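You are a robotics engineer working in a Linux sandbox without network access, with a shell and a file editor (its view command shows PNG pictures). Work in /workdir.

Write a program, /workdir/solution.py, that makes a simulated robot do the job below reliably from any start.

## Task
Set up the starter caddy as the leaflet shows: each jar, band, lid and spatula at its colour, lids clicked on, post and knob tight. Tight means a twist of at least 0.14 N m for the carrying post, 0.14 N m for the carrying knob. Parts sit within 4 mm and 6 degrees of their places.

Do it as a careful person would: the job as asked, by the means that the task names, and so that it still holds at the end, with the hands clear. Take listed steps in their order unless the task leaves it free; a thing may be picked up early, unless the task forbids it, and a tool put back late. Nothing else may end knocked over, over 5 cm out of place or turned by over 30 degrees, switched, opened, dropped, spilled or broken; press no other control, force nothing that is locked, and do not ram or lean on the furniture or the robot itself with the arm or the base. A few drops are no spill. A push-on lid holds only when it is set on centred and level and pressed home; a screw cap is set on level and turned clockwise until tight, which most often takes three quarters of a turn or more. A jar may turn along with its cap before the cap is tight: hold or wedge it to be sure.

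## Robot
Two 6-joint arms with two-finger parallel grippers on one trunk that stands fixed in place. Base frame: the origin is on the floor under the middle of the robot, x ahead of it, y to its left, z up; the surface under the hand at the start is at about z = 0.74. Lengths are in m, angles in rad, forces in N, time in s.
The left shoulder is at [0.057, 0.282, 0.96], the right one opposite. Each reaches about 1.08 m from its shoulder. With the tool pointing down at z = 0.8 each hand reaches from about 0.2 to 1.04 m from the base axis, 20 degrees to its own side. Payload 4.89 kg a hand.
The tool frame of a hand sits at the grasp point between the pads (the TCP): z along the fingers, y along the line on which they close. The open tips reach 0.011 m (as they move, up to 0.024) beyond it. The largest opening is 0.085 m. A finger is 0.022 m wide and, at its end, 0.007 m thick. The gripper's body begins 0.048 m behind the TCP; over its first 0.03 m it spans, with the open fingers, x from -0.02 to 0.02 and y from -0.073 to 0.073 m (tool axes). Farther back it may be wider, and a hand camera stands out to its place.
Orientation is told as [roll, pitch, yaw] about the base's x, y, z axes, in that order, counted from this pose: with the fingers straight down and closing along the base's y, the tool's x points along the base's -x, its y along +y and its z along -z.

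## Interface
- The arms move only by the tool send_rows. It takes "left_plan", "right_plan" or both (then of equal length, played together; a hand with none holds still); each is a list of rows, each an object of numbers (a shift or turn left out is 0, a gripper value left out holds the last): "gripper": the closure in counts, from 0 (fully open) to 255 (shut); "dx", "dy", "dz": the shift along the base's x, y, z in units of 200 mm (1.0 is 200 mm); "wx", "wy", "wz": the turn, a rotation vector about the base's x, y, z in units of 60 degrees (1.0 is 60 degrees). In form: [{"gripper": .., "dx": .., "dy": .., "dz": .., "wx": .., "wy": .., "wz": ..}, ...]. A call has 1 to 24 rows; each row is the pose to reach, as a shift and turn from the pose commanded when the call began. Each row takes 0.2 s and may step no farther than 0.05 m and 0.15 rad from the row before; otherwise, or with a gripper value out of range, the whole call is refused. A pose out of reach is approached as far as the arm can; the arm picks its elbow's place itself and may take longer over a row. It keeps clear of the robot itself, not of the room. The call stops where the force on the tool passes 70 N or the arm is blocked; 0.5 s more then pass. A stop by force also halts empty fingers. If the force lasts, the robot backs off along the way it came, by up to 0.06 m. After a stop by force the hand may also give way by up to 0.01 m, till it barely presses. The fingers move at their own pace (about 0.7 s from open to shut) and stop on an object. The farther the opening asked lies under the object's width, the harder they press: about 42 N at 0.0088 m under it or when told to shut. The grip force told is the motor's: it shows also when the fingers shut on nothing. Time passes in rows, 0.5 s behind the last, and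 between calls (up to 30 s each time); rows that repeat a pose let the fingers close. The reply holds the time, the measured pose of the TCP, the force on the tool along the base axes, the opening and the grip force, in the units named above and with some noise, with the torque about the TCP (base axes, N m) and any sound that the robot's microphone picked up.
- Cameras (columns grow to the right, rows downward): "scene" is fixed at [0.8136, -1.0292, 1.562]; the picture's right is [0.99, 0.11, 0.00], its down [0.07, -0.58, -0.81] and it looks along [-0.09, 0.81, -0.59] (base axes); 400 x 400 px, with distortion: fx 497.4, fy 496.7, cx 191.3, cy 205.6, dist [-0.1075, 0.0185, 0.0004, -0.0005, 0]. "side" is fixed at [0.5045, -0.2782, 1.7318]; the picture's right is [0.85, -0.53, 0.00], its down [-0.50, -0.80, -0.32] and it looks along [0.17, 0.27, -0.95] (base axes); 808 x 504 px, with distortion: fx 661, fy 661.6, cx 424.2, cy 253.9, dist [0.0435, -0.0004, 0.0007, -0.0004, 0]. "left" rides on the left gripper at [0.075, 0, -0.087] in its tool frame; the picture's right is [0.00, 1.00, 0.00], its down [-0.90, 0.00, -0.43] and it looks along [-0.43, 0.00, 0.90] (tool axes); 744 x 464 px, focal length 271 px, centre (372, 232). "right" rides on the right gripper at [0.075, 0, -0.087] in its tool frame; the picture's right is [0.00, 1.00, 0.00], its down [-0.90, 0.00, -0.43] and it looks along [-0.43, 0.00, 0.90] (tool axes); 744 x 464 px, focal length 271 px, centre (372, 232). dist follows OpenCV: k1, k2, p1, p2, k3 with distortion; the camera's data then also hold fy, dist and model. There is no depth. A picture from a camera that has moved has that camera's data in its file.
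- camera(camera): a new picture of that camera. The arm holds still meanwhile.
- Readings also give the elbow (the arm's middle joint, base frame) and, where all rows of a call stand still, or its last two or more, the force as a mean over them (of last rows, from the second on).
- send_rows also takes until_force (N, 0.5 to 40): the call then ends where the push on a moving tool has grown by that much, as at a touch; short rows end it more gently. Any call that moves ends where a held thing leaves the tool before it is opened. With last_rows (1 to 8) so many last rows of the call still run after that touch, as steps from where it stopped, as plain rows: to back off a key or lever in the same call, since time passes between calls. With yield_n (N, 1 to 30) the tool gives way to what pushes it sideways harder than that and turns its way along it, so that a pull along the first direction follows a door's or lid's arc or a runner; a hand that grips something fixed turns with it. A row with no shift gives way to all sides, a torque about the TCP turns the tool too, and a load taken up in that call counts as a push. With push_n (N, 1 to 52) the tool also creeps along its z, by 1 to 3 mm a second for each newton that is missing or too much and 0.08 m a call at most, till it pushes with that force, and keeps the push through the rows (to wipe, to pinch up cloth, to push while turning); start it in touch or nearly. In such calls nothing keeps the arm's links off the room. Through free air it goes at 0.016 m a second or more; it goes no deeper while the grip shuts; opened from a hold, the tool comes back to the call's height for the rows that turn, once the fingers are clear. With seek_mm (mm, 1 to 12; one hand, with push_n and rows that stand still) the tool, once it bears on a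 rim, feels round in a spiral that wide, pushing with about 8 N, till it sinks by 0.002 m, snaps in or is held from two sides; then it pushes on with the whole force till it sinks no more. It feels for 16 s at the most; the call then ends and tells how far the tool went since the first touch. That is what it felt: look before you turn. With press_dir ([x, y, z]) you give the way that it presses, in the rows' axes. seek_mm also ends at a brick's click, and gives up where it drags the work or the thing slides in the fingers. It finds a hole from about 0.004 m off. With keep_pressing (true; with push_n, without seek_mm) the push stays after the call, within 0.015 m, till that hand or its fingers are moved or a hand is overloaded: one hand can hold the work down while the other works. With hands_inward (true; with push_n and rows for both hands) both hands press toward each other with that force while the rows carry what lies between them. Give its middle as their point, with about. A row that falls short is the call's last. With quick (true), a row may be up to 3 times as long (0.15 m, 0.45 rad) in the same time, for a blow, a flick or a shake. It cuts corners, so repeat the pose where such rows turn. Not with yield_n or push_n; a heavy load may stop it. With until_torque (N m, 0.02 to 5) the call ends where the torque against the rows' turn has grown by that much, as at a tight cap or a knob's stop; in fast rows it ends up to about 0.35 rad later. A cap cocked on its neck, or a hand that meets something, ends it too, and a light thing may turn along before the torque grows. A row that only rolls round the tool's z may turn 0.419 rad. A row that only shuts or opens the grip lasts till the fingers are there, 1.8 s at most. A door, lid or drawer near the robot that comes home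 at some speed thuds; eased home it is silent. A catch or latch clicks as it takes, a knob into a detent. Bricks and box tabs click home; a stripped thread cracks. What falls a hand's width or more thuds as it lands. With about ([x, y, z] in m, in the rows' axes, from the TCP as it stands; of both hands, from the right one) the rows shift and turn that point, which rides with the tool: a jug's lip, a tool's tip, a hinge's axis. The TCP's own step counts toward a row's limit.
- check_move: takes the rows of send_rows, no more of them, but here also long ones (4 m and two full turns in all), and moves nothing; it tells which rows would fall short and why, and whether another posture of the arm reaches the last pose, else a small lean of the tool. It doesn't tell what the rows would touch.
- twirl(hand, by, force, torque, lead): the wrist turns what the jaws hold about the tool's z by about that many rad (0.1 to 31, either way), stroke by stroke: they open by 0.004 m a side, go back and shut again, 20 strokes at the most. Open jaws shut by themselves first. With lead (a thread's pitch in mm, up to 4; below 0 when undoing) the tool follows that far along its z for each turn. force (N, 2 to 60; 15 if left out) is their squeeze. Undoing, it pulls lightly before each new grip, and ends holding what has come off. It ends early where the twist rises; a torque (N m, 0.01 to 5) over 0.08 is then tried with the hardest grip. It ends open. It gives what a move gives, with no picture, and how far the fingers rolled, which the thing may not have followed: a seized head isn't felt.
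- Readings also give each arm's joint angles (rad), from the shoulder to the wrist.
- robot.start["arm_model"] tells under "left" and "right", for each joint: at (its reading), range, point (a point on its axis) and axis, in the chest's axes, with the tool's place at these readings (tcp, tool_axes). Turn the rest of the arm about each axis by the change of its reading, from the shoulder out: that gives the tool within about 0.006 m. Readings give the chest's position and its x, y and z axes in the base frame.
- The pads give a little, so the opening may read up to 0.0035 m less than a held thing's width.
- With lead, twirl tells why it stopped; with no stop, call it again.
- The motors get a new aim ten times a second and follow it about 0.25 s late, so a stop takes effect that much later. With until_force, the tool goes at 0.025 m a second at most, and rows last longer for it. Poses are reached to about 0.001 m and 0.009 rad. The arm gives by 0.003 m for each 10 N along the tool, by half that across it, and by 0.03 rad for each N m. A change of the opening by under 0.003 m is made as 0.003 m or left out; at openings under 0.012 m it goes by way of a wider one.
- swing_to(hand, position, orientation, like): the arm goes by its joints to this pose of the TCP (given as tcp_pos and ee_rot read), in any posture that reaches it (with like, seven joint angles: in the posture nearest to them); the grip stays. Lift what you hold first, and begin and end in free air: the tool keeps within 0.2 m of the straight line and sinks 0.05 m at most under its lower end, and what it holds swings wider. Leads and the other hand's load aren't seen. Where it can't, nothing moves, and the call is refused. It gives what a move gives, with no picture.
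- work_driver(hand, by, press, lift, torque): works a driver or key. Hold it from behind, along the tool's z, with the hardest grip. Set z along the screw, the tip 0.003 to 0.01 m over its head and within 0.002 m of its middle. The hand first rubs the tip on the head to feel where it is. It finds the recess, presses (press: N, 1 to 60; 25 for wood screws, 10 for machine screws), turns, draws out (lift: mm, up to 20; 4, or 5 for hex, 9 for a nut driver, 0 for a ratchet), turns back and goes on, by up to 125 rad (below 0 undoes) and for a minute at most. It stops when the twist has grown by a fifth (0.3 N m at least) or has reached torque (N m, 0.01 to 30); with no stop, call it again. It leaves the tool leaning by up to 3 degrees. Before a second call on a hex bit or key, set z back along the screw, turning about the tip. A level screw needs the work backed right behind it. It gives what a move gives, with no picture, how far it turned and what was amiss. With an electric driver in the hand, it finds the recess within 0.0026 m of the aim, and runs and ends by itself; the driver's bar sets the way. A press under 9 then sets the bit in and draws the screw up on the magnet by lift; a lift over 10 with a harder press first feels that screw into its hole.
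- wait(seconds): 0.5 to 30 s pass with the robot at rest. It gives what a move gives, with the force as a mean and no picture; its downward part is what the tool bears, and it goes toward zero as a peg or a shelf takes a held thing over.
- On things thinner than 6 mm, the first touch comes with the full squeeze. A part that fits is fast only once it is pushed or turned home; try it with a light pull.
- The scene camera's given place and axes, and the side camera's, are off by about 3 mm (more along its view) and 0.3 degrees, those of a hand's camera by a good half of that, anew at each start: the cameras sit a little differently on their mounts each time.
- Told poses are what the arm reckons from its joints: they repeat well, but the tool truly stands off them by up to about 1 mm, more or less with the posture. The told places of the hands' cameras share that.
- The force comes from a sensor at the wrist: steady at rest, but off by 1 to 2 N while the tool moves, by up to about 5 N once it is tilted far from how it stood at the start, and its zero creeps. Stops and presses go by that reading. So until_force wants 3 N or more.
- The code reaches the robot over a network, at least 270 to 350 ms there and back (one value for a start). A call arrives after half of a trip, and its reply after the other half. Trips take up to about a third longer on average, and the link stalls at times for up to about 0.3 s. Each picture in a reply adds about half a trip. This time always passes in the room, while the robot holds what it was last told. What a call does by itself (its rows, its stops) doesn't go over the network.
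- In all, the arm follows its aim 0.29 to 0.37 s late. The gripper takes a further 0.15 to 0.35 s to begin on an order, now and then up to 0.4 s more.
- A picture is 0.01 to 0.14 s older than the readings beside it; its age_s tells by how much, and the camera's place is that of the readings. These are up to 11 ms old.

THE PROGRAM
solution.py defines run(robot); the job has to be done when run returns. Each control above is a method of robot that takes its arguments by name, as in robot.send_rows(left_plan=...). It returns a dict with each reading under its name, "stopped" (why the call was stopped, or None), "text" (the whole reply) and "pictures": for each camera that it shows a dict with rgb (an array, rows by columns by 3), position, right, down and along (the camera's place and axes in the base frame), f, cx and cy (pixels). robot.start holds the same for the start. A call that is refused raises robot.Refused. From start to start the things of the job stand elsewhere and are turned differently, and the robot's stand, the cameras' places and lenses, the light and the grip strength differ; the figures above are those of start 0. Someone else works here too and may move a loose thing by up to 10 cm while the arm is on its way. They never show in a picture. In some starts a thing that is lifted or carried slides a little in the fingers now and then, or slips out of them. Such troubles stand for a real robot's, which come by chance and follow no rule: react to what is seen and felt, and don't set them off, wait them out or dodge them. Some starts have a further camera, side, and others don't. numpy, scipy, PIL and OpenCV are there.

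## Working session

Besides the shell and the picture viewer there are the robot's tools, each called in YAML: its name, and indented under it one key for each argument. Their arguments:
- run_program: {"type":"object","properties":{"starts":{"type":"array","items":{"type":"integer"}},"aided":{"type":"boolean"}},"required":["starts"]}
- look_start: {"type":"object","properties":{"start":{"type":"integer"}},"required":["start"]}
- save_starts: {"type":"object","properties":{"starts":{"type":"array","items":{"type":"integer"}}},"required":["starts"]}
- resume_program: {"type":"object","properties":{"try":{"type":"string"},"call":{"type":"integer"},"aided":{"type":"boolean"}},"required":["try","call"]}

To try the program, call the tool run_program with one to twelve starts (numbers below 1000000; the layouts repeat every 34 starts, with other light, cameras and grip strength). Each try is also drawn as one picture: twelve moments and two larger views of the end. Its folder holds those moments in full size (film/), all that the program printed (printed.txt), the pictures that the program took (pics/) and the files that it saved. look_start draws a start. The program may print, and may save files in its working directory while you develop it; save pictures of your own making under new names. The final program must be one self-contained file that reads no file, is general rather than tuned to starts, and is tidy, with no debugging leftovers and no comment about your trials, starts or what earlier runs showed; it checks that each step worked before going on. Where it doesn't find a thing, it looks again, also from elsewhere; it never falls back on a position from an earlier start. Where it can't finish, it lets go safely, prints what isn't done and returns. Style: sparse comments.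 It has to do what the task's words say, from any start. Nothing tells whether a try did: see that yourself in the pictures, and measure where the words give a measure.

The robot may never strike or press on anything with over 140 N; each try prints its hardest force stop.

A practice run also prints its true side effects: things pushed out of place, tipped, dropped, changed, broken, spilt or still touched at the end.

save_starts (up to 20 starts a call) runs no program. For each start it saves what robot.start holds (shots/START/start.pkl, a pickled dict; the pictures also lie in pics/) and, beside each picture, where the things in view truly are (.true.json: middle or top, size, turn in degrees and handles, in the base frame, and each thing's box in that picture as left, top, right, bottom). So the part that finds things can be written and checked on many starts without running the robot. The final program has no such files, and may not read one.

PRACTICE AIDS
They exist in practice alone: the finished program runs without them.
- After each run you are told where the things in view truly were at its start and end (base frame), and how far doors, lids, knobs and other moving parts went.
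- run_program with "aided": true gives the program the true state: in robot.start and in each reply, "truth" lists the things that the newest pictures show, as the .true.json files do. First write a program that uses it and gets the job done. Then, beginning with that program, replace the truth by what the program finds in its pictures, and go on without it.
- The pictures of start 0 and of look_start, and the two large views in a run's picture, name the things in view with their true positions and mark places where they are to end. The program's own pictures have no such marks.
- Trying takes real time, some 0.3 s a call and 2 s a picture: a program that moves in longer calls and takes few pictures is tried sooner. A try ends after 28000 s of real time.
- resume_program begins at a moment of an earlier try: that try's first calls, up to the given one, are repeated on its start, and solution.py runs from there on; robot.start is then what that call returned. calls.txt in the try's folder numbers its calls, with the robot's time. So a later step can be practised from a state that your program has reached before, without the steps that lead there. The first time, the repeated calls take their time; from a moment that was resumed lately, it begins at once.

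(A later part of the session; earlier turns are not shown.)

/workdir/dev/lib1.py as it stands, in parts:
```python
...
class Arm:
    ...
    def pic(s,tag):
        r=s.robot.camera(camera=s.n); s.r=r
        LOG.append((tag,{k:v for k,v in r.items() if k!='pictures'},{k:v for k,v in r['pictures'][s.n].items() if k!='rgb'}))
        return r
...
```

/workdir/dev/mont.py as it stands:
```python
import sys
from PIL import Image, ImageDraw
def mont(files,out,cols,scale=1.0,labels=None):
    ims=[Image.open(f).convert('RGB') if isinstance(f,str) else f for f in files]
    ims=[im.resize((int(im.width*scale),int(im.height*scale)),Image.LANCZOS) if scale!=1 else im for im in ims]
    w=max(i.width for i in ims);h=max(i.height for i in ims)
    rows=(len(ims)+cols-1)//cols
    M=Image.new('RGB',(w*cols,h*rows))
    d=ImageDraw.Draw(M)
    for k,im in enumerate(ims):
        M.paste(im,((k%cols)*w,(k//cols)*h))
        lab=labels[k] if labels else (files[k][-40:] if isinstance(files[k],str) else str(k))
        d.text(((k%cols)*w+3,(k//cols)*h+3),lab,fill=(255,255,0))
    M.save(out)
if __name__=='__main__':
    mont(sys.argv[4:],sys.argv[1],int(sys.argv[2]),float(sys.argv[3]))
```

run_program:
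  starts: [0,3,4,5,7,8,11,15,17,28,29,32]
  aided: true

```text
start 0: the program crashed; ended at 5 s after 3 calls; force stops 0; side effects: none; picture: runs/006_start0/film.png
truly, at the start (base frame, m): caddy base middle [0.672, -0.012, 0.76], turned -46.0 degrees; rye starter jar middle [0.543, -0.114, 0.779], turned 125.0 degrees; level band middle [0.769, -0.159, 0.746], turned -51.0 degrees; jar spatula middle [0.841, -0.22, 0.812], turned -45.0 degrees; wheat starter jar middle [0.623, 0.219, 0.779], turned 149.0 degrees; level band middle [0.697, -0.237, 0.746], turned 91.0 degrees; jar spatula middle [0.93, -0.131, 0.812], turned -45.0 degrees; spelt starter jar middle [0.464, 0.045, 0.779], turned -107.0 degrees; level band middle [0.832, 0.04, 0.746], turned -18.0 degrees; jar spatula middle [0.781, -0.279, 0.812], turned -45.0 degrees; barley starter jar middle [0.552, 0.117, 0.779], turned -71.0 degrees; level band middle [0.83, -0.104, 0.746], turned -123.0 degrees; jar spatula middle [0.87, -0.19, 0.812], turned -45.0 degrees; long thermometer middle [0.753, -0.312, 0.75], turned -154.0 degrees; marker pen middle [0.811, -0.249, 0.81], turned -45.0 degrees; jar lid middle [0.698, 0.306, 0.748], turned 99.0 degrees
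truly, at the end (base frame, m): caddy base middle [0.672, -0.012, 0.76], turned -46.0 degrees; rye starter jar middle [0.543, -0.114, 0.779], turned 125.0 degrees; level band middle [0.769, -0.159, 0.746], turned -51.0 degrees; jar spatula middle [0.841, -0.22, 0.812], turned -45.0 degrees; wheat starter jar middle [0.623, 0.219, 0.779], turned 149.0 degrees; level band middle [0.697, -0.237, 0.746], turned 91.0 degrees; jar spatula middle [0.93, -0.131, 0.812], turned -45.0 degrees; spelt starter jar middle [0.464, 0.045, 0.779], turned -107.0 degrees; level band middle [0.832, 0.04, 0.746], turned -18.0 degrees; jar spatula middle [0.781, -0.279, 0.812], turned -45.0 degrees; barley starter jar middle [0.552, 0.117, 0.779], turned -71.0 degrees; level band middle [0.83, -0.104, 0.746], turned -123.0 degrees; jar spatula middle [0.87, -0.19, 0.812], turned -45.0 degrees; long thermometer middle [0.753, -0.312, 0.75], turned -154.0 degrees; marker pen middle [0.811, -0.249, 0.81], turned -45.0 degrees; jar lid middle [0.698, 0.306, 0.748], turned 99.0 degrees
Traceback (most recent call last):
  File "solution.py", line 45, in run
    try: go(robot)
         ~~^^^^^^^
  File "solution.py", line 54, in go
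    H.move(p,down(D(yaw),D(pit))); H.pic('survey')
    ~~~~~~^^^^^^^^^^^^^^^^^^^^^^^
  File "solution.py", line 28, in move
    d=p-s.p; w=Rot.from_matrix(R@s.R.T).as_rotvec()
        ^^^
  File "solution.py", line 14, in p
    def p(s): return np.array(s.r[s.n+'_tcp_pos'])
                              ~~~^^^^^^^^^^^^^^^^
KeyError: 'left_tcp_pos'

start 3: the program crashed; ended at 5 s after 3 calls; force stops 0; side effects: none; picture: runs/006_start3/film.png
truly, at the start (base frame, m): caddy base middle [0.661, 0.011, 0.76], turned -45.0 degrees; rye starter jar middle [0.455, -0.007, 0.779], turned 16.0 degrees; level band middle [0.736, -0.195, 0.746], turned -58.0 degrees; jar spatula middle [0.841, -0.22, 0.812], turned -45.0 degrees; wheat starter jar middle [0.616, 0.234, 0.779], turned -145.0 degrees; level band middle [0.631, -0.162, 0.746], turned -22.0 degrees; jar spatula middle [0.93, -0.131, 0.812], turned -45.0 degrees; spelt starter jar middle [0.477, 0.092, 0.779], turned -41.0 degrees; level band middle [0.858, 0.018, 0.746], turned 17.0 degrees; jar spatula middle [0.781, -0.279, 0.812], turned -45.0 degrees; barley starter jar middle [0.544, 0.2, 0.779], turned -45.0 degrees; level band middle [0.816, -0.095, 0.746], turned 11.0 degrees; jar spatula middle [0.87, -0.19, 0.812], turned -45.0 degrees; long thermometer middle [1.035, -0.125, 0.75], turned 111.0 degrees; marker pen middle [0.811, -0.249, 0.81], turned -45.0 degrees; jar lid middle [0.593, 0.361, 0.748], turned 86.0 degrees
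truly, at the end (base frame, m): caddy base middle [0.661, 0.011, 0.76], turned -45.0 degrees; rye starter jar middle [0.455, -0.007, 0.779], turned 16.0 degrees; level band middle [0.736, -0.195, 0.746], turned -58.0 degrees; jar spatula middle [0.841, -0.22, 0.812], turned -45.0 degrees; wheat starter jar middle [0.616, 0.234, 0.779], turned -145.0 degrees; level band middle [0.631, -0.162, 0.746], turned -22.0 degrees; jar spatula middle [0.93, -0.131, 0.812], turned -45.0 degrees; spelt starter jar middle [0.477, 0.092, 0.779], turned -41.0 degrees; level band middle [0.858, 0.018, 0.746], turned 17.0 degrees; jar spatula middle [0.781, -0.279, 0.812], turned -45.0 degrees; barley starter jar middle [0.544, 0.2, 0.779], turned -45.0 degrees; level band middle [0.816, -0.095, 0.746], turned 11.0 degrees; jar spatula middle [0.87, -0.19, 0.812], turned -45.0 degrees; long thermometer middle [1.035, -0.125, 0.75], turned 111.0 degrees; marker pen middle [0.811, -0.249, 0.81], turned -45.0 degrees; jar lid middle [0.593, 0.361, 0.748], turned 86.0 degrees
Traceback (most recent call last):
  File "solution.py", line 45, in run
    try: go(robot)
         ~~^^^^^^^
  File "solution.py", line 54, in go
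    H.move(p,down(D(yaw),D(pit))); H.pic('survey')
    ~~~~~~^^^^^^^^^^^^^^^^^^^^^^^
  File "solution.py", line 28, in move
    d=p-s.p; w=Rot.from_matrix(R@s.R.T).as_rotvec()
        ^^^
  File "solution.py", line 14, in p
    def p(s): return np.array(s.r[s.n+'_tcp_pos'])
                              ~~~^^^^^^^^^^^^^^^^
KeyError: 'left_tcp_pos'

start 4: the program crashed; ended at 5 s after 3 calls; force stops 0; side effects: none; picture: runs/006_start4/film.png
truly, at the start (base frame, m): caddy base middle [0.661, 0.011, 0.76], turned -45.0 degrees; rye starter jar middle [0.537, -0.073, 0.779], turned 135.0 degrees; level band middle [0.762, -0.169, 0.746], turned 50.0 degrees; jar spatula middle [0.873, -0.196, 0.812], turned -48.0 degrees; wheat starter jar middle [0.718, 0.167, 0.779], turned 120.0 degrees; level band middle [0.666, -0.23, 0.746], turned 116.0 degrees; jar spatula middle [0.967, -0.111, 0.812], turned -48.0 degrees; spelt starter jar middle [0.447, 0.05, 0.779], turned -65.0 degrees; level band middle [0.901, -0.043, 0.746], turned -99.0 degrees; jar spatula middle [0.811, -0.252, 0.812], turned -48.0 degrees; barley starter jar middle [0.582, 0.18, 0.779], turned -70.0 degrees; level band middle [0.819, -0.095, 0.746], turned -72.0 degrees; jar spatula middle [0.904, -0.167, 0.812], turned -48.0 degrees; long thermometer middle [0.8, 0.075, 0.75], turned 14.0 degrees; marker pen middle [0.842, -0.224, 0.81], turned -48.0 degrees; jar lid middle [0.6, 0.324, 0.748], turned 142.0 degrees
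truly, at the end (base frame, m): caddy base middle [0.661, 0.011, 0.76], turned -45.0 degrees; rye starter jar middle [0.537, -0.073, 0.779], turned 135.0 degrees; level band middle [0.762, -0.169, 0.746], turned 50.0 degrees; jar spatula middle [0.873, -0.196, 0.812], turned -48.0 degrees; wheat starter jar middle [0.718, 0.167, 0.779], turned 120.0 degrees; level band middle [0.666, -0.23, 0.746], turned 116.0 degrees; jar spatula middle [0.967, -0.111, 0.812], turned -48.0 degrees; spelt starter jar middle [0.447, 0.05, 0.779], turned -65.0 degrees; level band middle [0.901, -0.043, 0.746], turned -99.0 degrees; jar spatula middle [0.811, -0.252, 0.812], turned -48.0 degrees; barley starter jar middle [0.582, 0.18, 0.779], turned -70.0 degrees; level band middle [0.819, -0.095, 0.746], turned -72.0 degrees; jar spatula middle [0.904, -0.167, 0.812], turned -48.0 degrees; long thermometer middle [0.8, 0.075, 0.75], turned 14.0 degrees; marker pen middle [0.842, -0.224, 0.81], turned -48.0 degrees; jar lid middle [0.6, 0.324, 0.748], turned 142.0 degrees
Traceback (most recent call last):
  File "solution.py", line 45, in run
    try: go(robot)
         ~~^^^^^^^
  File "solution.py", line 54, in go
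    H.move(p,down(D(yaw),D(pit))); H.pic('survey')
    ~~~~~~^^^^^^^^^^^^^^^^^^^^^^^
  File "solution.py", line 28, in move
    d=p-s.p; w=Rot.from_matrix(R@s.R.T).as_rotvec()
        ^^^
  File "solution.py", line 14, in p
    def p(s): return np.array(s.r[s.n+'_tcp_pos'])
                              ~~~^^^^^^^^^^^^^^^^
KeyError: 'left_tcp_pos'

start 5: the program crashed; ended at 6 s after 3 calls; force stops 0; side effects: none; picture: runs/006_start5/film.png
truly, at the start (base frame, m): caddy base middle [0.696, 0.046, 0.76], turned -45.0 degrees; rye starter jar middle [0.503, 0.029, 0.779], turned -94.0 degrees; level band middle [0.785, -0.141, 0.746], turned -77.0 degrees; jar spatula middle [0.829, -0.223, 0.812], turned -47.0 degrees; wheat starter jar middle [0.693, 0.263, 0.779], turned 155.0 degrees; level band middle [0.682, -0.173, 0.746], turned 61.0 degrees; jar spatula middle [0.921, -0.137, 0.812], turned -47.0 degrees; spelt starter jar middle [0.459, 0.102, 0.779], turned 134.0 degrees; level band middle [0.889, 0.083, 0.746], turned -64.0 degrees; jar spatula middle [0.768, -0.281, 0.812], turned -47.0 degrees; barley starter jar middle [0.555, 0.165, 0.779], turned 69.0 degrees; level band middle [0.831, -0.057, 0.746], turned -43.0 degrees; jar spatula middle [0.86, -0.195, 0.812], turned -47.0 degrees; long thermometer middle [1.037, -0.007, 0.75], turned -87.0 degrees; marker pen middle [0.798, -0.252, 0.81], turned -47.0 degrees; jar lid middle [0.607, 0.388, 0.748], turned 63.0 degrees
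truly, at the end (base frame, m): caddy base middle [0.696, 0.046, 0.76], turned -45.0 degrees; rye starter jar middle [0.503, 0.029, 0.779], turned -94.0 degrees; level band middle [0.785, -0.141, 0.746], turned -77.0 degrees; jar spatula middle [0.829, -0.223, 0.812], turned -47.0 degrees; wheat starter jar middle [0.693, 0.263, 0.779], turned 155.0 degrees; level band middle [0.682, -0.173, 0.746], turned 61.0 degrees; jar spatula middle [0.921, -0.137, 0.812], turned -47.0 degrees; spelt starter jar middle [0.459, 0.102, 0.779], turned 134.0 degrees; level band middle [0.889, 0.083, 0.746], turned -64.0 degrees; jar spatula middle [0.768, -0.281, 0.812], turned -47.0 degrees; barley starter jar middle [0.555, 0.165, 0.779], turned 69.0 degrees; level band middle [0.831, -0.057, 0.746], turned -43.0 degrees; jar spatula middle [0.86, -0.195, 0.812], turned -47.0 degrees; long thermometer middle [1.037, -0.007, 0.75], turned -87.0 degrees; marker pen middle [0.798, -0.252, 0.81], turned -47.0 degrees; jar lid middle [0.607, 0.388, 0.748], turned 63.0 degrees
Traceback (most recent call last):
  File "solution.py", line 45, in run
    try: go(robot)
         ~~^^^^^^^
  File "solution.py", line 54, in go
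    H.move(p,down(D(yaw),D(pit))); H.pic('survey')
    ~~~~~~^^^^^^^^^^^^^^^^^^^^^^^
  File "solution.py", line 28, in move
    d=p-s.p; w=Rot.from_matrix(R@s.R.T).as_rotvec()
        ^^^
  File "solution.py", line 14, in p
    def p(s): return np.array(s.r[s.n+'_tcp_pos'])
                              ~~~^^^^^^^^^^^^^^^^
KeyError: 'left_tcp_pos'

start 7: the program crashed; ended at 6 s after 3 calls; force stops 0; side effects: none; picture: runs/006_start7/film.png
truly, at the start (base frame, m): caddy base middle [0.521, 0.078, 0.76], turned -141.0 degrees; rye starter jar middle [0.369, 0.166, 0.779], turned 45.0 degrees; level band middle [0.721, -0.039, 0.746], turned -41.0 degrees; jar spatula middle [0.821, -0.08, 0.812], turned -43.0 degrees; wheat starter jar middle [0.587, 0.37, 0.779], turned 63.0 degrees; level band middle [0.597, -0.088, 0.746], turned 131.0 degrees; jar spatula middle [0.907, 0.013, 0.812], turned -43.0 degrees; spelt starter jar middle [0.438, 0.211, 0.779], turned 176.0 degrees; level band middle [0.84, 0.128, 0.746], turned 142.0 degrees; jar spatula middle [0.764, -0.142, 0.812], turned -43.0 degrees; barley starter jar middle [0.631, 0.281, 0.779], turned 0.0 degrees; level band middle [0.75, 0.074, 0.746], turned -35.0 degrees; jar spatula middle [0.85, -0.049, 0.812], turned -43.0 degrees; long thermometer middle [0.695, -0.197, 0.75], turned -120.0 degrees; marker pen middle [0.793, -0.111, 0.81], turned -43.0 degrees; jar lid middle [0.547, 0.453, 0.748], turned 108.0 degrees
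truly, at the end (base frame, m): caddy base middle [0.521, 0.078, 0.76], turned -141.0 degrees; rye starter jar middle [0.369, 0.166, 0.779], turned 45.0 degrees; level band middle [0.721, -0.039, 0.746], turned -41.0 degrees; jar spatula middle [0.821, -0.08, 0.812], turned -43.0 degrees; wheat starter jar middle [0.587, 0.37, 0.779], turned 63.0 degrees; level band middle [0.597, -0.088, 0.746], turned 131.0 degrees; jar spatula middle [0.907, 0.013, 0.812], turned -43.0 degrees; spelt starter jar middle [0.438, 0.211, 0.779], turned 176.0 degrees; level band middle [0.84, 0.128, 0.746], turned 142.0 degrees; jar spatula middle [0.764, -0.142, 0.812], turned -43.0 degrees; barley starter jar middle [0.631, 0.281, 0.779], turned 0.0 degrees; level band middle [0.75, 0.074, 0.746], turned -35.0 degrees; jar spatula middle [0.85, -0.049, 0.812], turned -43.0 degrees; long thermometer middle [0.695, -0.197, 0.75], turned -120.0 degrees; marker pen middle [0.793, -0.111, 0.81], turned -43.0 degrees; jar lid middle [0.547, 0.453, 0.748], turned 108.0 degrees
Traceback (most recent call last):
  File "solution.py", line 45, in run
    try: go(robot)
         ~~^^^^^^^
  File "solution.py", line 54, in go
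    H.move(p,down(D(yaw),D(pit))); H.pic('survey')
    ~~~~~~^^^^^^^^^^^^^^^^^^^^^^^
  File "solution.py", line 28, in move
    d=p-s.p; w=Rot.from_matrix(R@s.R.T).as_rotvec()
        ^^^
  File "solution.py", line 14, in p
    def p(s): return np.array(s.r[s.n+'_tcp_pos'])
                              ~~~^^^^^^^^^^^^^^^^
KeyError: 'left_tcp_pos'

start 8: the program crashed; ended at 5 s after 3 calls; force stops 0; side effects: none; picture: runs/006_start8/film.png
truly, at the start (base frame, m): caddy base middle [0.611, -0.041, 0.76], turned -135.0 degrees; rye starter jar middle [0.411, 0.04, 0.779], turned 18.0 degrees; level band middle [0.752, -0.162, 0.746], turned -142.0 degrees; jar spatula middle [0.831, -0.223, 0.812], turned -42.0 degrees; wheat starter jar middle [0.703, 0.138, 0.779], turned -2.0 degrees; level band middle [0.668, -0.242, 0.746], turned -51.0 degrees; jar spatula middle [0.916, -0.13, 0.812], turned -42.0 degrees; spelt starter jar middle [0.486, 0.101, 0.779], turned -33.0 degrees; level band middle [0.827, 0.01, 0.746], turned 161.0 degrees; jar spatula middle [0.774, -0.285, 0.812], turned -42.0 degrees; barley starter jar middle [0.58, 0.165, 0.779], turned -34.0 degrees; level band middle [0.781, -0.073, 0.746], turned -53.0 degrees; jar spatula middle [0.859, -0.192, 0.812], turned -42.0 degrees; long thermometer middle [1.028, -0.04, 0.75], turned 47.0 degrees; marker pen middle [0.802, -0.254, 0.81], turned -42.0 degrees; jar lid middle [0.592, 0.308, 0.748], turned -100.0 degrees
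truly, at the end (base frame, m): caddy base middle [0.611, -0.041, 0.76], turned -135.0 degrees; rye starter jar middle [0.411, 0.04, 0.779], turned 18.0 degrees; level band middle [0.752, -0.162, 0.746], turned -142.0 degrees; jar spatula middle [0.831, -0.223, 0.812], turned -42.0 degrees; wheat starter jar middle [0.703, 0.138, 0.779], turned -2.0 degrees; level band middle [0.668, -0.242, 0.746], turned -51.0 degrees; jar spatula middle [0.916, -0.13, 0.812], turned -42.0 degrees; spelt starter jar middle [0.486, 0.101, 0.779], turned -33.0 degrees; level band middle [0.827, 0.01, 0.746], turned 161.0 degrees; jar spatula middle [0.774, -0.285, 0.812], turned -42.0 degrees; barley starter jar middle [0.58, 0.165, 0.779], turned -34.0 degrees; level band middle [0.781, -0.073, 0.746], turned -53.0 degrees; jar spatula middle [0.859, -0.192, 0.812], turned -42.0 degrees; long thermometer middle [1.028, -0.04, 0.75], turned 47.0 degrees; marker pen middle [0.802, -0.254, 0.81], turned -42.0 degrees; jar lid middle [0.592, 0.308, 0.748], turned -100.0 degrees
Traceback (most recent call last):
  File "solution.py", line 45, in run
    try: go(robot)
         ~~^^^^^^^
  File "solution.py", line 54, in go
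    H.move(p,down(D(yaw),D(pit))); H.pic('survey')
    ~~~~~~^^^^^^^^^^^^^^^^^^^^^^^
  File "solution.py", line 28, in move
    d=p-s.p; w=Rot.from_matrix(R@s.R.T).as_rotvec()
        ^^^
  File "solution.py", line 14, in p
    def p(s): return np.array(s.r[s.n+'_tcp_pos'])
                              ~~~^^^^^^^^^^^^^^^^
KeyError: 'left_tcp_pos'

start 11: the program crashed; ended at 5 s after 3 calls; force stops 0; side effects: none; picture: runs/006_start11/film.png
truly, at the start (base frame, m): caddy base middle [0.773, 0.042, 0.76], turned -85.0 degrees; rye starter jar middle [0.608, 0.12, 0.779], turned 131.0 degrees; level band middle [0.691, -0.164, 0.746], turned -98.0 degrees; jar spatula middle [0.663, -0.263, 0.812], turned -88.0 degrees; wheat starter jar middle [0.92, 0.194, 0.779], turned 9.0 degrees; level band middle [0.606, -0.022, 0.746], turned -143.0 degrees; jar spatula middle [0.789, -0.259, 0.812], turned -88.0 degrees; spelt starter jar middle [0.626, 0.217, 0.779], turned 20.0 degrees; level band middle [0.909, -0.142, 0.746], turned -81.0 degrees; jar spatula middle [0.579, -0.265, 0.812], turned -88.0 degrees; barley starter jar middle [0.831, 0.226, 0.779], turned 71.0 degrees; level band middle [0.819, -0.173, 0.746], turned -111.0 degrees; jar spatula middle [0.705, -0.262, 0.812], turned -88.0 degrees; long thermometer middle [0.938, -0.029, 0.75], turned 164.0 degrees; marker pen middle [0.621, -0.264, 0.81], turned -88.0 degrees; jar lid middle [0.939, 0.284, 0.748], turned 129.0 degrees
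truly, at the end (base frame, m): caddy base middle [0.773, 0.042, 0.76], turned -85.0 degrees; rye starter jar middle [0.608, 0.12, 0.779], turned 131.0 degrees; level band middle [0.691, -0.164, 0.746], turned -98.0 degrees; jar spatula middle [0.663, -0.263, 0.812], turned -88.0 degrees; wheat starter jar middle [0.92, 0.194, 0.779], turned 9.0 degrees; level band middle [0.606, -0.022, 0.746], turned -143.0 degrees; jar spatula middle [0.789, -0.259, 0.812], turned -88.0 degrees; spelt starter jar middle [0.626, 0.217, 0.779], turned 20.0 degrees; level band middle [0.909, -0.142, 0.746], turned -81.0 degrees; jar spatula middle [0.579, -0.265, 0.812], turned -88.0 degrees; barley starter jar middle [0.831, 0.226, 0.779], turned 71.0 degrees; level band middle [0.819, -0.173, 0.746], turned -111.0 degrees; jar spatula middle [0.705, -0.262, 0.812], turned -88.0 degrees; long thermometer middle [0.938, -0.029, 0.75], turned 164.0 degrees; marker pen middle [0.621, -0.264, 0.81], turned -88.0 degrees; jar lid middle [0.939, 0.284, 0.748], turned 129.0 degrees
Traceback (most recent call last):
  File "solution.py", line 45, in run
    try: go(robot)
         ~~^^^^^^^
  File "solution.py", line 54, in go
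    H.move(p,down(D(yaw),D(pit))); H.pic('survey')
    ~~~~~~^^^^^^^^^^^^^^^^^^^^^^^
  File "solution.py", line 28, in move
    d=p-s.p; w=Rot.from_matrix(R@s.R.T).as_rotvec()
        ^^^
  File "solution.py", line 14, in p
    def p(s): return np.array(s.r[s.n+'_tcp_pos'])
                              ~~~^^^^^^^^^^^^^^^^
KeyError: 'left_tcp_pos'

start 15: the program crashed; ended at 5 s after 3 calls; force stops 0; side effects: none; picture: runs/006_start15/film.png
truly, at the start (base frame, m): caddy base middle [0.602, -0.018, 0.76], turned -47.0 degrees; rye starter jar middle [0.399, -0.032, 0.779], turned 157.0 degrees; level band middle [0.715, -0.217, 0.746], turned -68.0 degrees; jar spatula middle [0.799, -0.276, 0.812], turned -41.0 degrees; wheat starter jar middle [0.683, 0.203, 0.779], turned 165.0 degrees; level band middle [0.632, -0.288, 0.746], turned 26.0 degrees; jar spatula middle [0.882, -0.18, 0.812], turned -41.0 degrees; spelt starter jar middle [0.452, 0.07, 0.779], turned -45.0 degrees; level band middle [0.874, -0.044, 0.746], turned -147.0 degrees; jar spatula middle [0.745, -0.339, 0.812], turned -41.0 degrees; barley starter jar middle [0.572, 0.192, 0.779], turned -39.0 degrees; level band middle [0.76, -0.104, 0.746], turned -47.0 degrees; jar spatula middle [0.827, -0.244, 0.812], turned -41.0 degrees; long thermometer middle [1.038, -0.035, 0.75], turned -7.0 degrees; marker pen middle [0.772, -0.307, 0.81], turned -41.0 degrees; jar lid middle [0.604, 0.299, 0.748], turned -128.0 degrees
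truly, at the end (base frame, m): caddy base middle [0.602, -0.018, 0.76], turned -47.0 degrees; rye starter jar middle [0.399, -0.032, 0.779], turned 157.0 degrees; level band middle [0.715, -0.217, 0.746], turned -68.0 degrees; jar spatula middle [0.799, -0.276, 0.812], turned -41.0 degrees; wheat starter jar middle [0.683, 0.203, 0.779], turned 165.0 degrees; level band middle [0.632, -0.288, 0.746], turned 26.0 degrees; jar spatula middle [0.882, -0.18, 0.812], turned -41.0 degrees; spelt starter jar middle [0.452, 0.07, 0.779], turned -45.0 degrees; level band middle [0.874, -0.044, 0.746], turned -147.0 degrees; jar spatula middle [0.745, -0.339, 0.812], turned -41.0 degrees; barley starter jar middle [0.572, 0.192, 0.779], turned -39.0 degrees; level band middle [0.76, -0.104, 0.746], turned -47.0 degrees; jar spatula middle [0.827, -0.244, 0.812], turned -41.0 degrees; long thermometer middle [1.038, -0.035, 0.75], turned -7.0 degrees; marker pen middle [0.772, -0.307, 0.81], turned -41.0 degrees; jar lid middle [0.604, 0.299, 0.748], turned -128.0 degrees
Traceback (most recent call last):
  File "solution.py", line 45, in run
    try: go(robot)
         ~~^^^^^^^
  File "solution.py", line 54, in go
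    H.move(p,down(D(yaw),D(pit))); H.pic('survey')
    ~~~~~~^^^^^^^^^^^^^^^^^^^^^^^
  File "solution.py", line 28, in move
    d=p-s.p; w=Rot.from_matrix(R@s.R.T).as_rotvec()
        ^^^
  File "solution.py", line 14, in p
    def p(s): return np.array(s.r[s.n+'_tcp_pos'])
                              ~~~^^^^^^^^^^^^^^^^
KeyError: 'left_tcp_pos'

start 17: the program crashed; ended at 5 s after 3 calls; force stops 0; side effects: none; picture: runs/006_start17/film.png
truly, at the start (base frame, m): caddy base middle [0.646, 0.11, 0.76], turned 40.0 degrees; rye starter jar middle [0.437, 0.132, 0.779], turned 140.0 degrees; level band middle [0.743, -0.06, 0.746], turned -53.0 degrees; jar spatula middle [0.868, -0.049, 0.812], turned -47.0 degrees; wheat starter jar middle [0.615, 0.397, 0.779], turned -168.0 degrees; level band middle [0.698, -0.125, 0.746], turned 45.0 degrees; jar spatula middle [0.96, 0.038, 0.812], turned -47.0 degrees; spelt starter jar middle [0.479, 0.253, 0.779], turned -49.0 degrees; level band middle [0.888, 0.138, 0.746], turned -127.0 degrees; jar spatula middle [0.807, -0.107, 0.812], turned -47.0 degrees; barley starter jar middle [0.696, 0.332, 0.779], turned -59.0 degrees; level band middle [0.814, 0.039, 0.746], turned -56.0 degrees; jar spatula middle [0.899, -0.02, 0.812], turned -47.0 degrees; long thermometer middle [0.837, 0.199, 0.75], turned 151.0 degrees; marker pen middle [0.838, -0.078, 0.81], turned -47.0 degrees; jar lid middle [0.553, 0.47, 0.748], turned -164.0 degrees
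truly, at the end (base frame, m): caddy base middle [0.646, 0.11, 0.76], turned 40.0 degrees; rye starter jar middle [0.437, 0.132, 0.779], turned 140.0 degrees; level band middle [0.743, -0.06, 0.746], turned -53.0 degrees; jar spatula middle [0.868, -0.049, 0.812], turned -47.0 degrees; wheat starter jar middle [0.615, 0.397, 0.779], turned -168.0 degrees; level band middle [0.698, -0.125, 0.746], turned 45.0 degrees; jar spatula middle [0.96, 0.038, 0.812], turned -47.0 degrees; spelt starter jar middle [0.479, 0.253, 0.779], turned -49.0 degrees; level band middle [0.888, 0.138, 0.746], turned -127.0 degrees; jar spatula middle [0.807, -0.107, 0.812], turned -47.0 degrees; barley starter jar middle [0.696, 0.332, 0.779], turned -59.0 degrees; level band middle [0.814, 0.039, 0.746], turned -56.0 degrees; jar spatula middle [0.899, -0.02, 0.812], turned -47.0 degrees; long thermometer middle [0.837, 0.199, 0.75], turned 151.0 degrees; marker pen middle [0.838, -0.078, 0.81], turned -47.0 degrees; jar lid middle [0.553, 0.47, 0.748], turned -164.0 degrees
Traceback (most recent call last):
  File "solution.py", line 45, in run
    try: go(robot)
         ~~^^^^^^^
  File "solution.py", line 54, in go
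    H.move(p,down(D(yaw),D(pit))); H.pic('survey')
    ~~~~~~^^^^^^^^^^^^^^^^^^^^^^^
  File "solution.py", line 28, in move
    d=p-s.p; w=Rot.from_matrix(R@s.R.T).as_rotvec()
        ^^^
  File "solution.py", line 14, in p
    def p(s): return np.array(s.r[s.n+'_tcp_pos'])
                              ~~~^^^^^^^^^^^^^^^^
KeyError: 'left_tcp_pos'

start 28: the program crashed; ended at 5 s after 3 calls; force stops 0; side effects: none; picture: runs/006_start28/film.png
truly, at the start (base frame, m): caddy base middle [0.626, 0.046, 0.76], turned -45.0 degrees; rye starter jar middle [0.406, 0.049, 0.779], turned -2.0 degrees; level band middle [0.556, -0.131, 0.746], turned 126.0 degrees; jar spatula middle [0.766, -0.199, 0.812], turned -44.0 degrees; wheat starter jar middle [0.69, 0.2, 0.779], turned 137.0 degrees; level band middle [0.627, -0.188, 0.746], turned 21.0 degrees; jar spatula middle [0.854, -0.109, 0.812], turned -44.0 degrees; spelt starter jar middle [0.456, 0.127, 0.779], turned 48.0 degrees; level band middle [0.855, 0.049, 0.746], turned -134.0 degrees; jar spatula middle [0.707, -0.259, 0.812], turned -44.0 degrees; barley starter jar middle [0.549, 0.218, 0.779], turned -1.0 degrees; level band middle [0.778, -0.047, 0.746], turned -32.0 degrees; jar spatula middle [0.795, -0.169, 0.812], turned -44.0 degrees; long thermometer middle [0.827, 0.064, 0.755], turned -106.0 degrees; marker pen middle [0.736, -0.229, 0.81], turned -44.0 degrees; jar lid middle [0.54, 0.357, 0.748], turned -170.0 degrees
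truly, at the end (base frame, m): caddy base middle [0.626, 0.046, 0.76], turned -45.0 degrees; rye starter jar middle [0.406, 0.049, 0.779], turned -2.0 degrees; level band middle [0.556, -0.131, 0.746], turned 126.0 degrees; jar spatula middle [0.766, -0.199, 0.812], turned -44.0 degrees; wheat starter jar middle [0.69, 0.2, 0.779], turned 137.0 degrees; level band middle [0.627, -0.188, 0.746], turned 21.0 degrees; jar spatula middle [0.854, -0.109, 0.812], turned -44.0 degrees; spelt starter jar middle [0.456, 0.127, 0.779], turned 48.0 degrees; level band middle [0.855, 0.049, 0.746], turned -134.0 degrees; jar spatula middle [0.707, -0.259, 0.812], turned -44.0 degrees; barley starter jar middle [0.549, 0.218, 0.779], turned -1.0 degrees; level band middle [0.778, -0.047, 0.746], turned -32.0 degrees; jar spatula middle [0.795, -0.169, 0.812], turned -44.0 degrees; long thermometer middle [0.827, 0.064, 0.755], turned -106.0 degrees; marker pen middle [0.736, -0.229, 0.81], turned -44.0 degrees; jar lid middle [0.54, 0.357, 0.748], turned -170.0 degrees
Traceback (most recent call last):
  File "solution.py", line 45, in run
    try: go(robot)
         ~~^^^^^^^
  File "solution.py", line 54, in go
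    H.move(p,down(D(yaw),D(pit))); H.pic('survey')
    ~~~~~~^^^^^^^^^^^^^^^^^^^^^^^
  File "solution.py", line 28, in move
    d=p-s.p; w=Rot.from_matrix(R@s.R.T).as_rotvec()
        ^^^
  File "solution.py", line 14, in p
    def p(s): return np.array(s.r[s.n+'_tcp_pos'])
                              ~~~^^^^^^^^^^^^^^^^
KeyError: 'left_tcp_pos'

start 29: the program crashed; ended at 5 s after 3 calls; force stops 0; side effects: none; picture: runs/006_start29/film.png
truly, at the start (base frame, m): caddy base middle [0.762, -0.038, 0.76], turned 14.0 degrees; rye starter jar middle [0.609, 0.122, 0.779], turned -84.0 degrees; level band middle [0.705, -0.235, 0.746], turned -103.0 degrees; jar spatula middle [0.735, -0.334, 0.812], turned -92.0 degrees; wheat starter jar middle [0.893, 0.138, 0.779], turned -155.0 degrees; level band middle [0.589, -0.214, 0.746], turned -121.0 degrees; jar spatula middle [0.86, -0.337, 0.812], turned -92.0 degrees; spelt starter jar middle [0.716, 0.139, 0.779], turned -104.0 degrees; level band middle [0.889, -0.226, 0.746], turned -83.0 degrees; jar spatula middle [0.651, -0.331, 0.812], turned -92.0 degrees; barley starter jar middle [0.797, 0.144, 0.779], turned -86.0 degrees; level band middle [0.794, -0.235, 0.746], turned -160.0 degrees; jar spatula middle [0.776, -0.335, 0.812], turned -92.0 degrees; long thermometer middle [0.818, -0.334, 0.801], turned -92.0 degrees; marker pen middle [0.693, -0.333, 0.81], turned -92.0 degrees; jar lid middle [0.928, 0.25, 0.748], turned -151.0 degrees
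truly, at the end (base frame, m): caddy base middle [0.762, -0.038, 0.76], turned 14.0 degrees; rye starter jar middle [0.609, 0.122, 0.779], turned -84.0 degrees; level band middle [0.705, -0.235, 0.746], turned -103.0 degrees; jar spatula middle [0.735, -0.334, 0.812], turned -92.0 degrees; wheat starter jar middle [0.893, 0.138, 0.779], turned -155.0 degrees; level band middle [0.589, -0.214, 0.746], turned -121.0 degrees; jar spatula middle [0.86, -0.337, 0.812], turned -92.0 degrees; spelt starter jar middle [0.716, 0.139, 0.779], turned -104.0 degrees; level band middle [0.889, -0.226, 0.746], turned -83.0 degrees; jar spatula middle [0.651, -0.331, 0.812], turned -92.0 degrees; barley starter jar middle [0.797, 0.144, 0.779], turned -86.0 degrees; level band middle [0.794, -0.235, 0.746], turned -160.0 degrees; jar spatula middle [0.776, -0.335, 0.812], turned -92.0 degrees; long thermometer middle [0.818, -0.334, 0.801], turned -92.0 degrees; marker pen middle [0.693, -0.333, 0.81], turned -92.0 degrees; jar lid middle [0.928, 0.25, 0.748], turned -151.0 degrees
Traceback (most recent call last):
  File "solution.py", line 45, in run
    try: go(robot)
         ~~^^^^^^^
  File "solution.py", line 54, in go
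    H.move(p,down(D(yaw),D(pit))); H.pic('survey')
    ~~~~~~^^^^^^^^^^^^^^^^^^^^^^^
  File "solution.py", line 28, in move
    d=p-s.p; w=Rot.from_matrix(R@s.R.T).as_rotvec()
        ^^^
  File "solution.py", line 14, in p
    def p(s): return np.array(s.r[s.n+'_tcp_pos'])
                              ~~~^^^^^^^^^^^^^^^^
KeyError: 'left_tcp_pos'

start 32: the program crashed; ended at 5 s after 3 calls; force stops 0; side effects: none; picture: runs/006_start32/film.png
truly, at the start (base frame, m): caddy base middle [0.775, 0.04, 0.76], turned -90.0 degrees; rye starter jar middle [0.629, 0.239, 0.779], turned -154.0 degrees; level band middle [0.707, -0.126, 0.746], turned -97.0 degrees; jar spatula middle [0.752, -0.262, 0.812], turned -88.0 degrees; wheat starter jar middle [0.92, 0.183, 0.779], turned 160.0 degrees; level band middle [0.618, -0.032, 0.746], turned -153.0 degrees; jar spatula middle [0.878, -0.258, 0.812], turned -88.0 degrees; spelt starter jar middle [0.627, 0.14, 0.779], turned -86.0 degrees; level band middle [0.912, -0.126, 0.746], turned -101.0 degrees; jar spatula middle [0.668, -0.265, 0.812], turned -88.0 degrees; barley starter jar middle [0.771, 0.232, 0.779], turned -100.0 degrees; level band middle [0.92, -0.043, 0.746], turned -83.0 degrees; jar spatula middle [0.794, -0.261, 0.812], turned -88.0 degrees; long thermometer middle [0.721, -0.193, 0.75], turned -90.0 degrees; marker pen middle [0.71, -0.264, 0.81], turned -88.0 degrees; jar lid middle [0.991, 0.326, 0.748], turned 151.0 degrees
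truly, at the end (base frame, m): caddy base middle [0.775, 0.04, 0.76], turned -90.0 degrees; rye starter jar middle [0.629, 0.239, 0.779], turned -154.0 degrees; level band middle [0.707, -0.126, 0.746], turned -97.0 degrees; jar spatula middle [0.752, -0.262, 0.812], turned -88.0 degrees; wheat starter jar middle [0.92, 0.183, 0.779], turned 160.0 degrees; level band middle [0.618, -0.032, 0.746], turned -153.0 degrees; jar spatula middle [0.878, -0.258, 0.812], turned -88.0 degrees; spelt starter jar middle [0.627, 0.14, 0.779], turned -86.0 degrees; level band middle [0.912, -0.126, 0.746], turned -101.0 degrees; jar spatula middle [0.668, -0.265, 0.812], turned -88.0 degrees; barley starter jar middle [0.771, 0.232, 0.779], turned -100.0 degrees; level band middle [0.92, -0.043, 0.746], turned -83.0 degrees; jar spatula middle [0.794, -0.261, 0.812], turned -88.0 degrees; long thermometer middle [0.721, -0.193, 0.75], turned -90.0 degrees; marker pen middle [0.71, -0.264, 0.81], turned -88.0 degrees; jar lid middle [0.991, 0.326, 0.748], turned 151.0 degrees
Traceback (most recent call last):
  File "solution.py", line 45, in run
    try: go(robot)
         ~~^^^^^^^
  File "solution.py", line 54, in go
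    H.move(p,down(D(yaw),D(pit))); H.pic('survey')
    ~~~~~~^^^^^^^^^^^^^^^^^^^^^^^
  File "solution.py", line 28, in move
    d=p-s.p; w=Rot.from_matrix(R@s.R.T).as_rotvec()
        ^^^
  File "solution.py", line 14, in p
    def p(s): return np.array(s.r[s.n+'_tcp_pos'])
                              ~~~^^^^^^^^^^^^^^^^
KeyError: 'left_tcp_pos'
```

```bash
cd /workdir; rm -rf runs/006_*
python3 - <<'EOF'
for f in ('solution.py','dev/lib1.py'):
    s=open(f).read()
    s=s.replace("r=s.robot.camera(camera=s.n); s.r=r","r=s.robot.camera(camera=s.n)")
    s=s.replace("LOG.append((tag,{k:v for k,v in r.items() if k!='pictures'},","LOG.append((tag,s.n,{k:v for k,v in s.r.items() if k!='pictures'},r.get('truth'),")
    s=s.replace("LOG=[]\n","LOG=[]\nimport builtins\ndef print(*a):\n    with open('log.txt','a') as f: builtins.print(*a,file=f)\n")
    open(f,'w').write(s)
EOF
```

```text
(no output)
```

run_program:
  starts: [0]
  aided: true

```text
start 0: the program ran to its end; ended at 308 s after 179 calls; force stops 0; side effects: none; picture: runs/007_start0/film.png
truly, at the start (base frame, m): caddy base middle [0.672, -0.012, 0.76], turned -46.0 degrees; rye starter jar middle [0.543, -0.114, 0.779], turned 125.0 degrees; level band middle [0.769, -0.159, 0.746], turned -51.0 degrees; jar spatula middle [0.841, -0.22, 0.812], turned -45.0 degrees; wheat starter jar middle [0.623, 0.219, 0.779], turned 149.0 degrees; level band middle [0.697, -0.237, 0.746], turned 91.0 degrees; jar spatula middle [0.93, -0.131, 0.812], turned -45.0 degrees; spelt starter jar middle [0.464, 0.045, 0.779], turned -107.0 degrees; level band middle [0.832, 0.04, 0.746], turned -18.0 degrees; jar spatula middle [0.781, -0.279, 0.812], turned -45.0 degrees; barley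 starter jar middle [0.552, 0.117, 0.779], turned -71.0 degrees; level band middle [0.83, -0.104, 0.746], turned -123.0 degrees; jar spatula middle [0.87, -0.19, 0.812], turned -45.0 degrees; long thermometer middle [0.753, -0.312, 0.75], turned -154.0 degrees; marker pen middle [0.811, -0.249, 0.81], turned -45.0 degrees; jar lid middle [0.698, 0.306, 0.748], turned 99.0 degrees
truly, at the end (base frame, m): caddy base middle [0.672, -0.012, 0.76], turned -46.0 degrees; rye starter jar middle [0.543, -0.114, 0.779], turned 125.0 degrees; level band middle [0.769, -0.158, 0.746], turned -51.0 degrees; jar spatula middle [0.841, -0.22, 0.812], turned -45.0 degrees; wheat starter jar middle [0.622, 0.219, 0.779], turned 150.0 degrees; level band middle [0.697, -0.236, 0.746], turned 91.0 degrees; jar spatula middle [0.93, -0.131, 0.812], turned -45.0 degrees; spelt starter jar middle [0.457, 0.045, 0.779], turned -118.0 degrees; level band middle [0.832, 0.04, 0.746], turned -18.0 degrees; jar spatula middle [0.781, -0.279, 0.812], turned -45.0 degrees; barley starter jar middle [0.509, 0.044, 0.766], turned -15.0 degrees; level band middle [0.831, -0.104, 0.746], turned -126.0 degrees; jar spatula middle [0.87, -0.19, 0.812], turned -45.0 degrees; long thermometer middle [0.753, -0.312, 0.75], turned -154.0 degrees; marker pen middle [0.811, -0.249, 0.81], turned -45.0 degrees; jar lid middle [0.698, 0.306, 0.748], turned 99.0 degrees
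```

```bash
cd /workdir; d=$(ls -d runs/* | tail -1); ls $d; cat $d/log.txt
```

```text
calls.txt
film
film.png
log.pkl
log.txt
pics
printed.txt
solution.py
left [([0.4, 0.2, -0.6], [-5.0, -2.0, -1.0]), ([-0.7, 0.0, 0.4], [4.0, -2.0, -1.0]), ([0.5, 0.1, 0.3], [4.0, -2.0, -1.0]), ([-0.5, -0.2, -0.9], [-5.0, 4.0, -1.0])]
rye starter jar grip 0.0477 39.2
   rel [  0.5   0.  -35.6] expected -36.0 tilt 0 w 0.0477 39.8
wheat starter jar grip 0.0477 37.5
   rel [ -0.6  -0.1 -35.3] expected -36.0 tilt 0 w 0.0477 37.8
spelt starter jar grip 0.0477 38.8
   rel [  0.6  -0.5 -35.9] expected -36.0 tilt 0 w 0.0477 38.4
barley starter jar grip 0.048 39.0
   rel [ -0.4   0.2 -35.7] expected -36.0 tilt 0 w 0.048 39.4
   ! 153.2 left ['heard: thud', 'stopped in row 5 (left hand): the held thing left the tool; the commanded pose is now the measured one']
right [([0.1, -0.1, -0.2], [-1.0, 2.0, -7.0]), ([0.0, -0.1, -0.1], [-1.0, 2.0, 2.0]), ([-0.1, 0.8, -0.2], [-0.0, -7.0, 2.0]), ([0.0, 0.1, -0.2], [-1.0, 2.0, 2.0])]
level band grip 0.058 19.7
   rel [ -0.4   0.9 -18.9] expected -17.5 tilt 0 w 0.058 19.7
level band grip 0.0577 19.5
   rel [  0.1   0.7 -18.1] expected -17.5 tilt 0 w 0.0577 19.5
level band grip 0.058 20.4
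   rel [  1.3   0.2 -17. ] expected -17.5 tilt 0 w 0.0577 19.6
```

```bash
cd /workdir
d=runs/007_start0; awk '$2>140 && $2<162' $d/calls.txt; python3 -c "
from PIL import Image
import sys,glob
sys.path.insert(0,'dev')
from mont import mont
fs=sorted(glob.glob('$d/pics/*_left.png'))[1:]
fr=sorted(glob.glob('$d/pics/*_right.png'))[1:]
print(len(fs))
mont([fs[i] for i in (0,1,2)]+[fr[i] for i in (0,1,2)]+[fs[-1],fr[-1]],'/tmp/a.png',2,1)
"
```

```text
86 141.7 s send_rows
87 143.6 s send_rows
88 143.9 s camera
89 146.3 s send_rows
90 148.6 s send_rows
91 151.0 s send_rows
92 151.3 s camera
93 153.2 s send_rows
94 155.8 s send_rows
95 157.6 s send_rows
96 159.2 s send_rows
97 160.8 s send_rows
24
```

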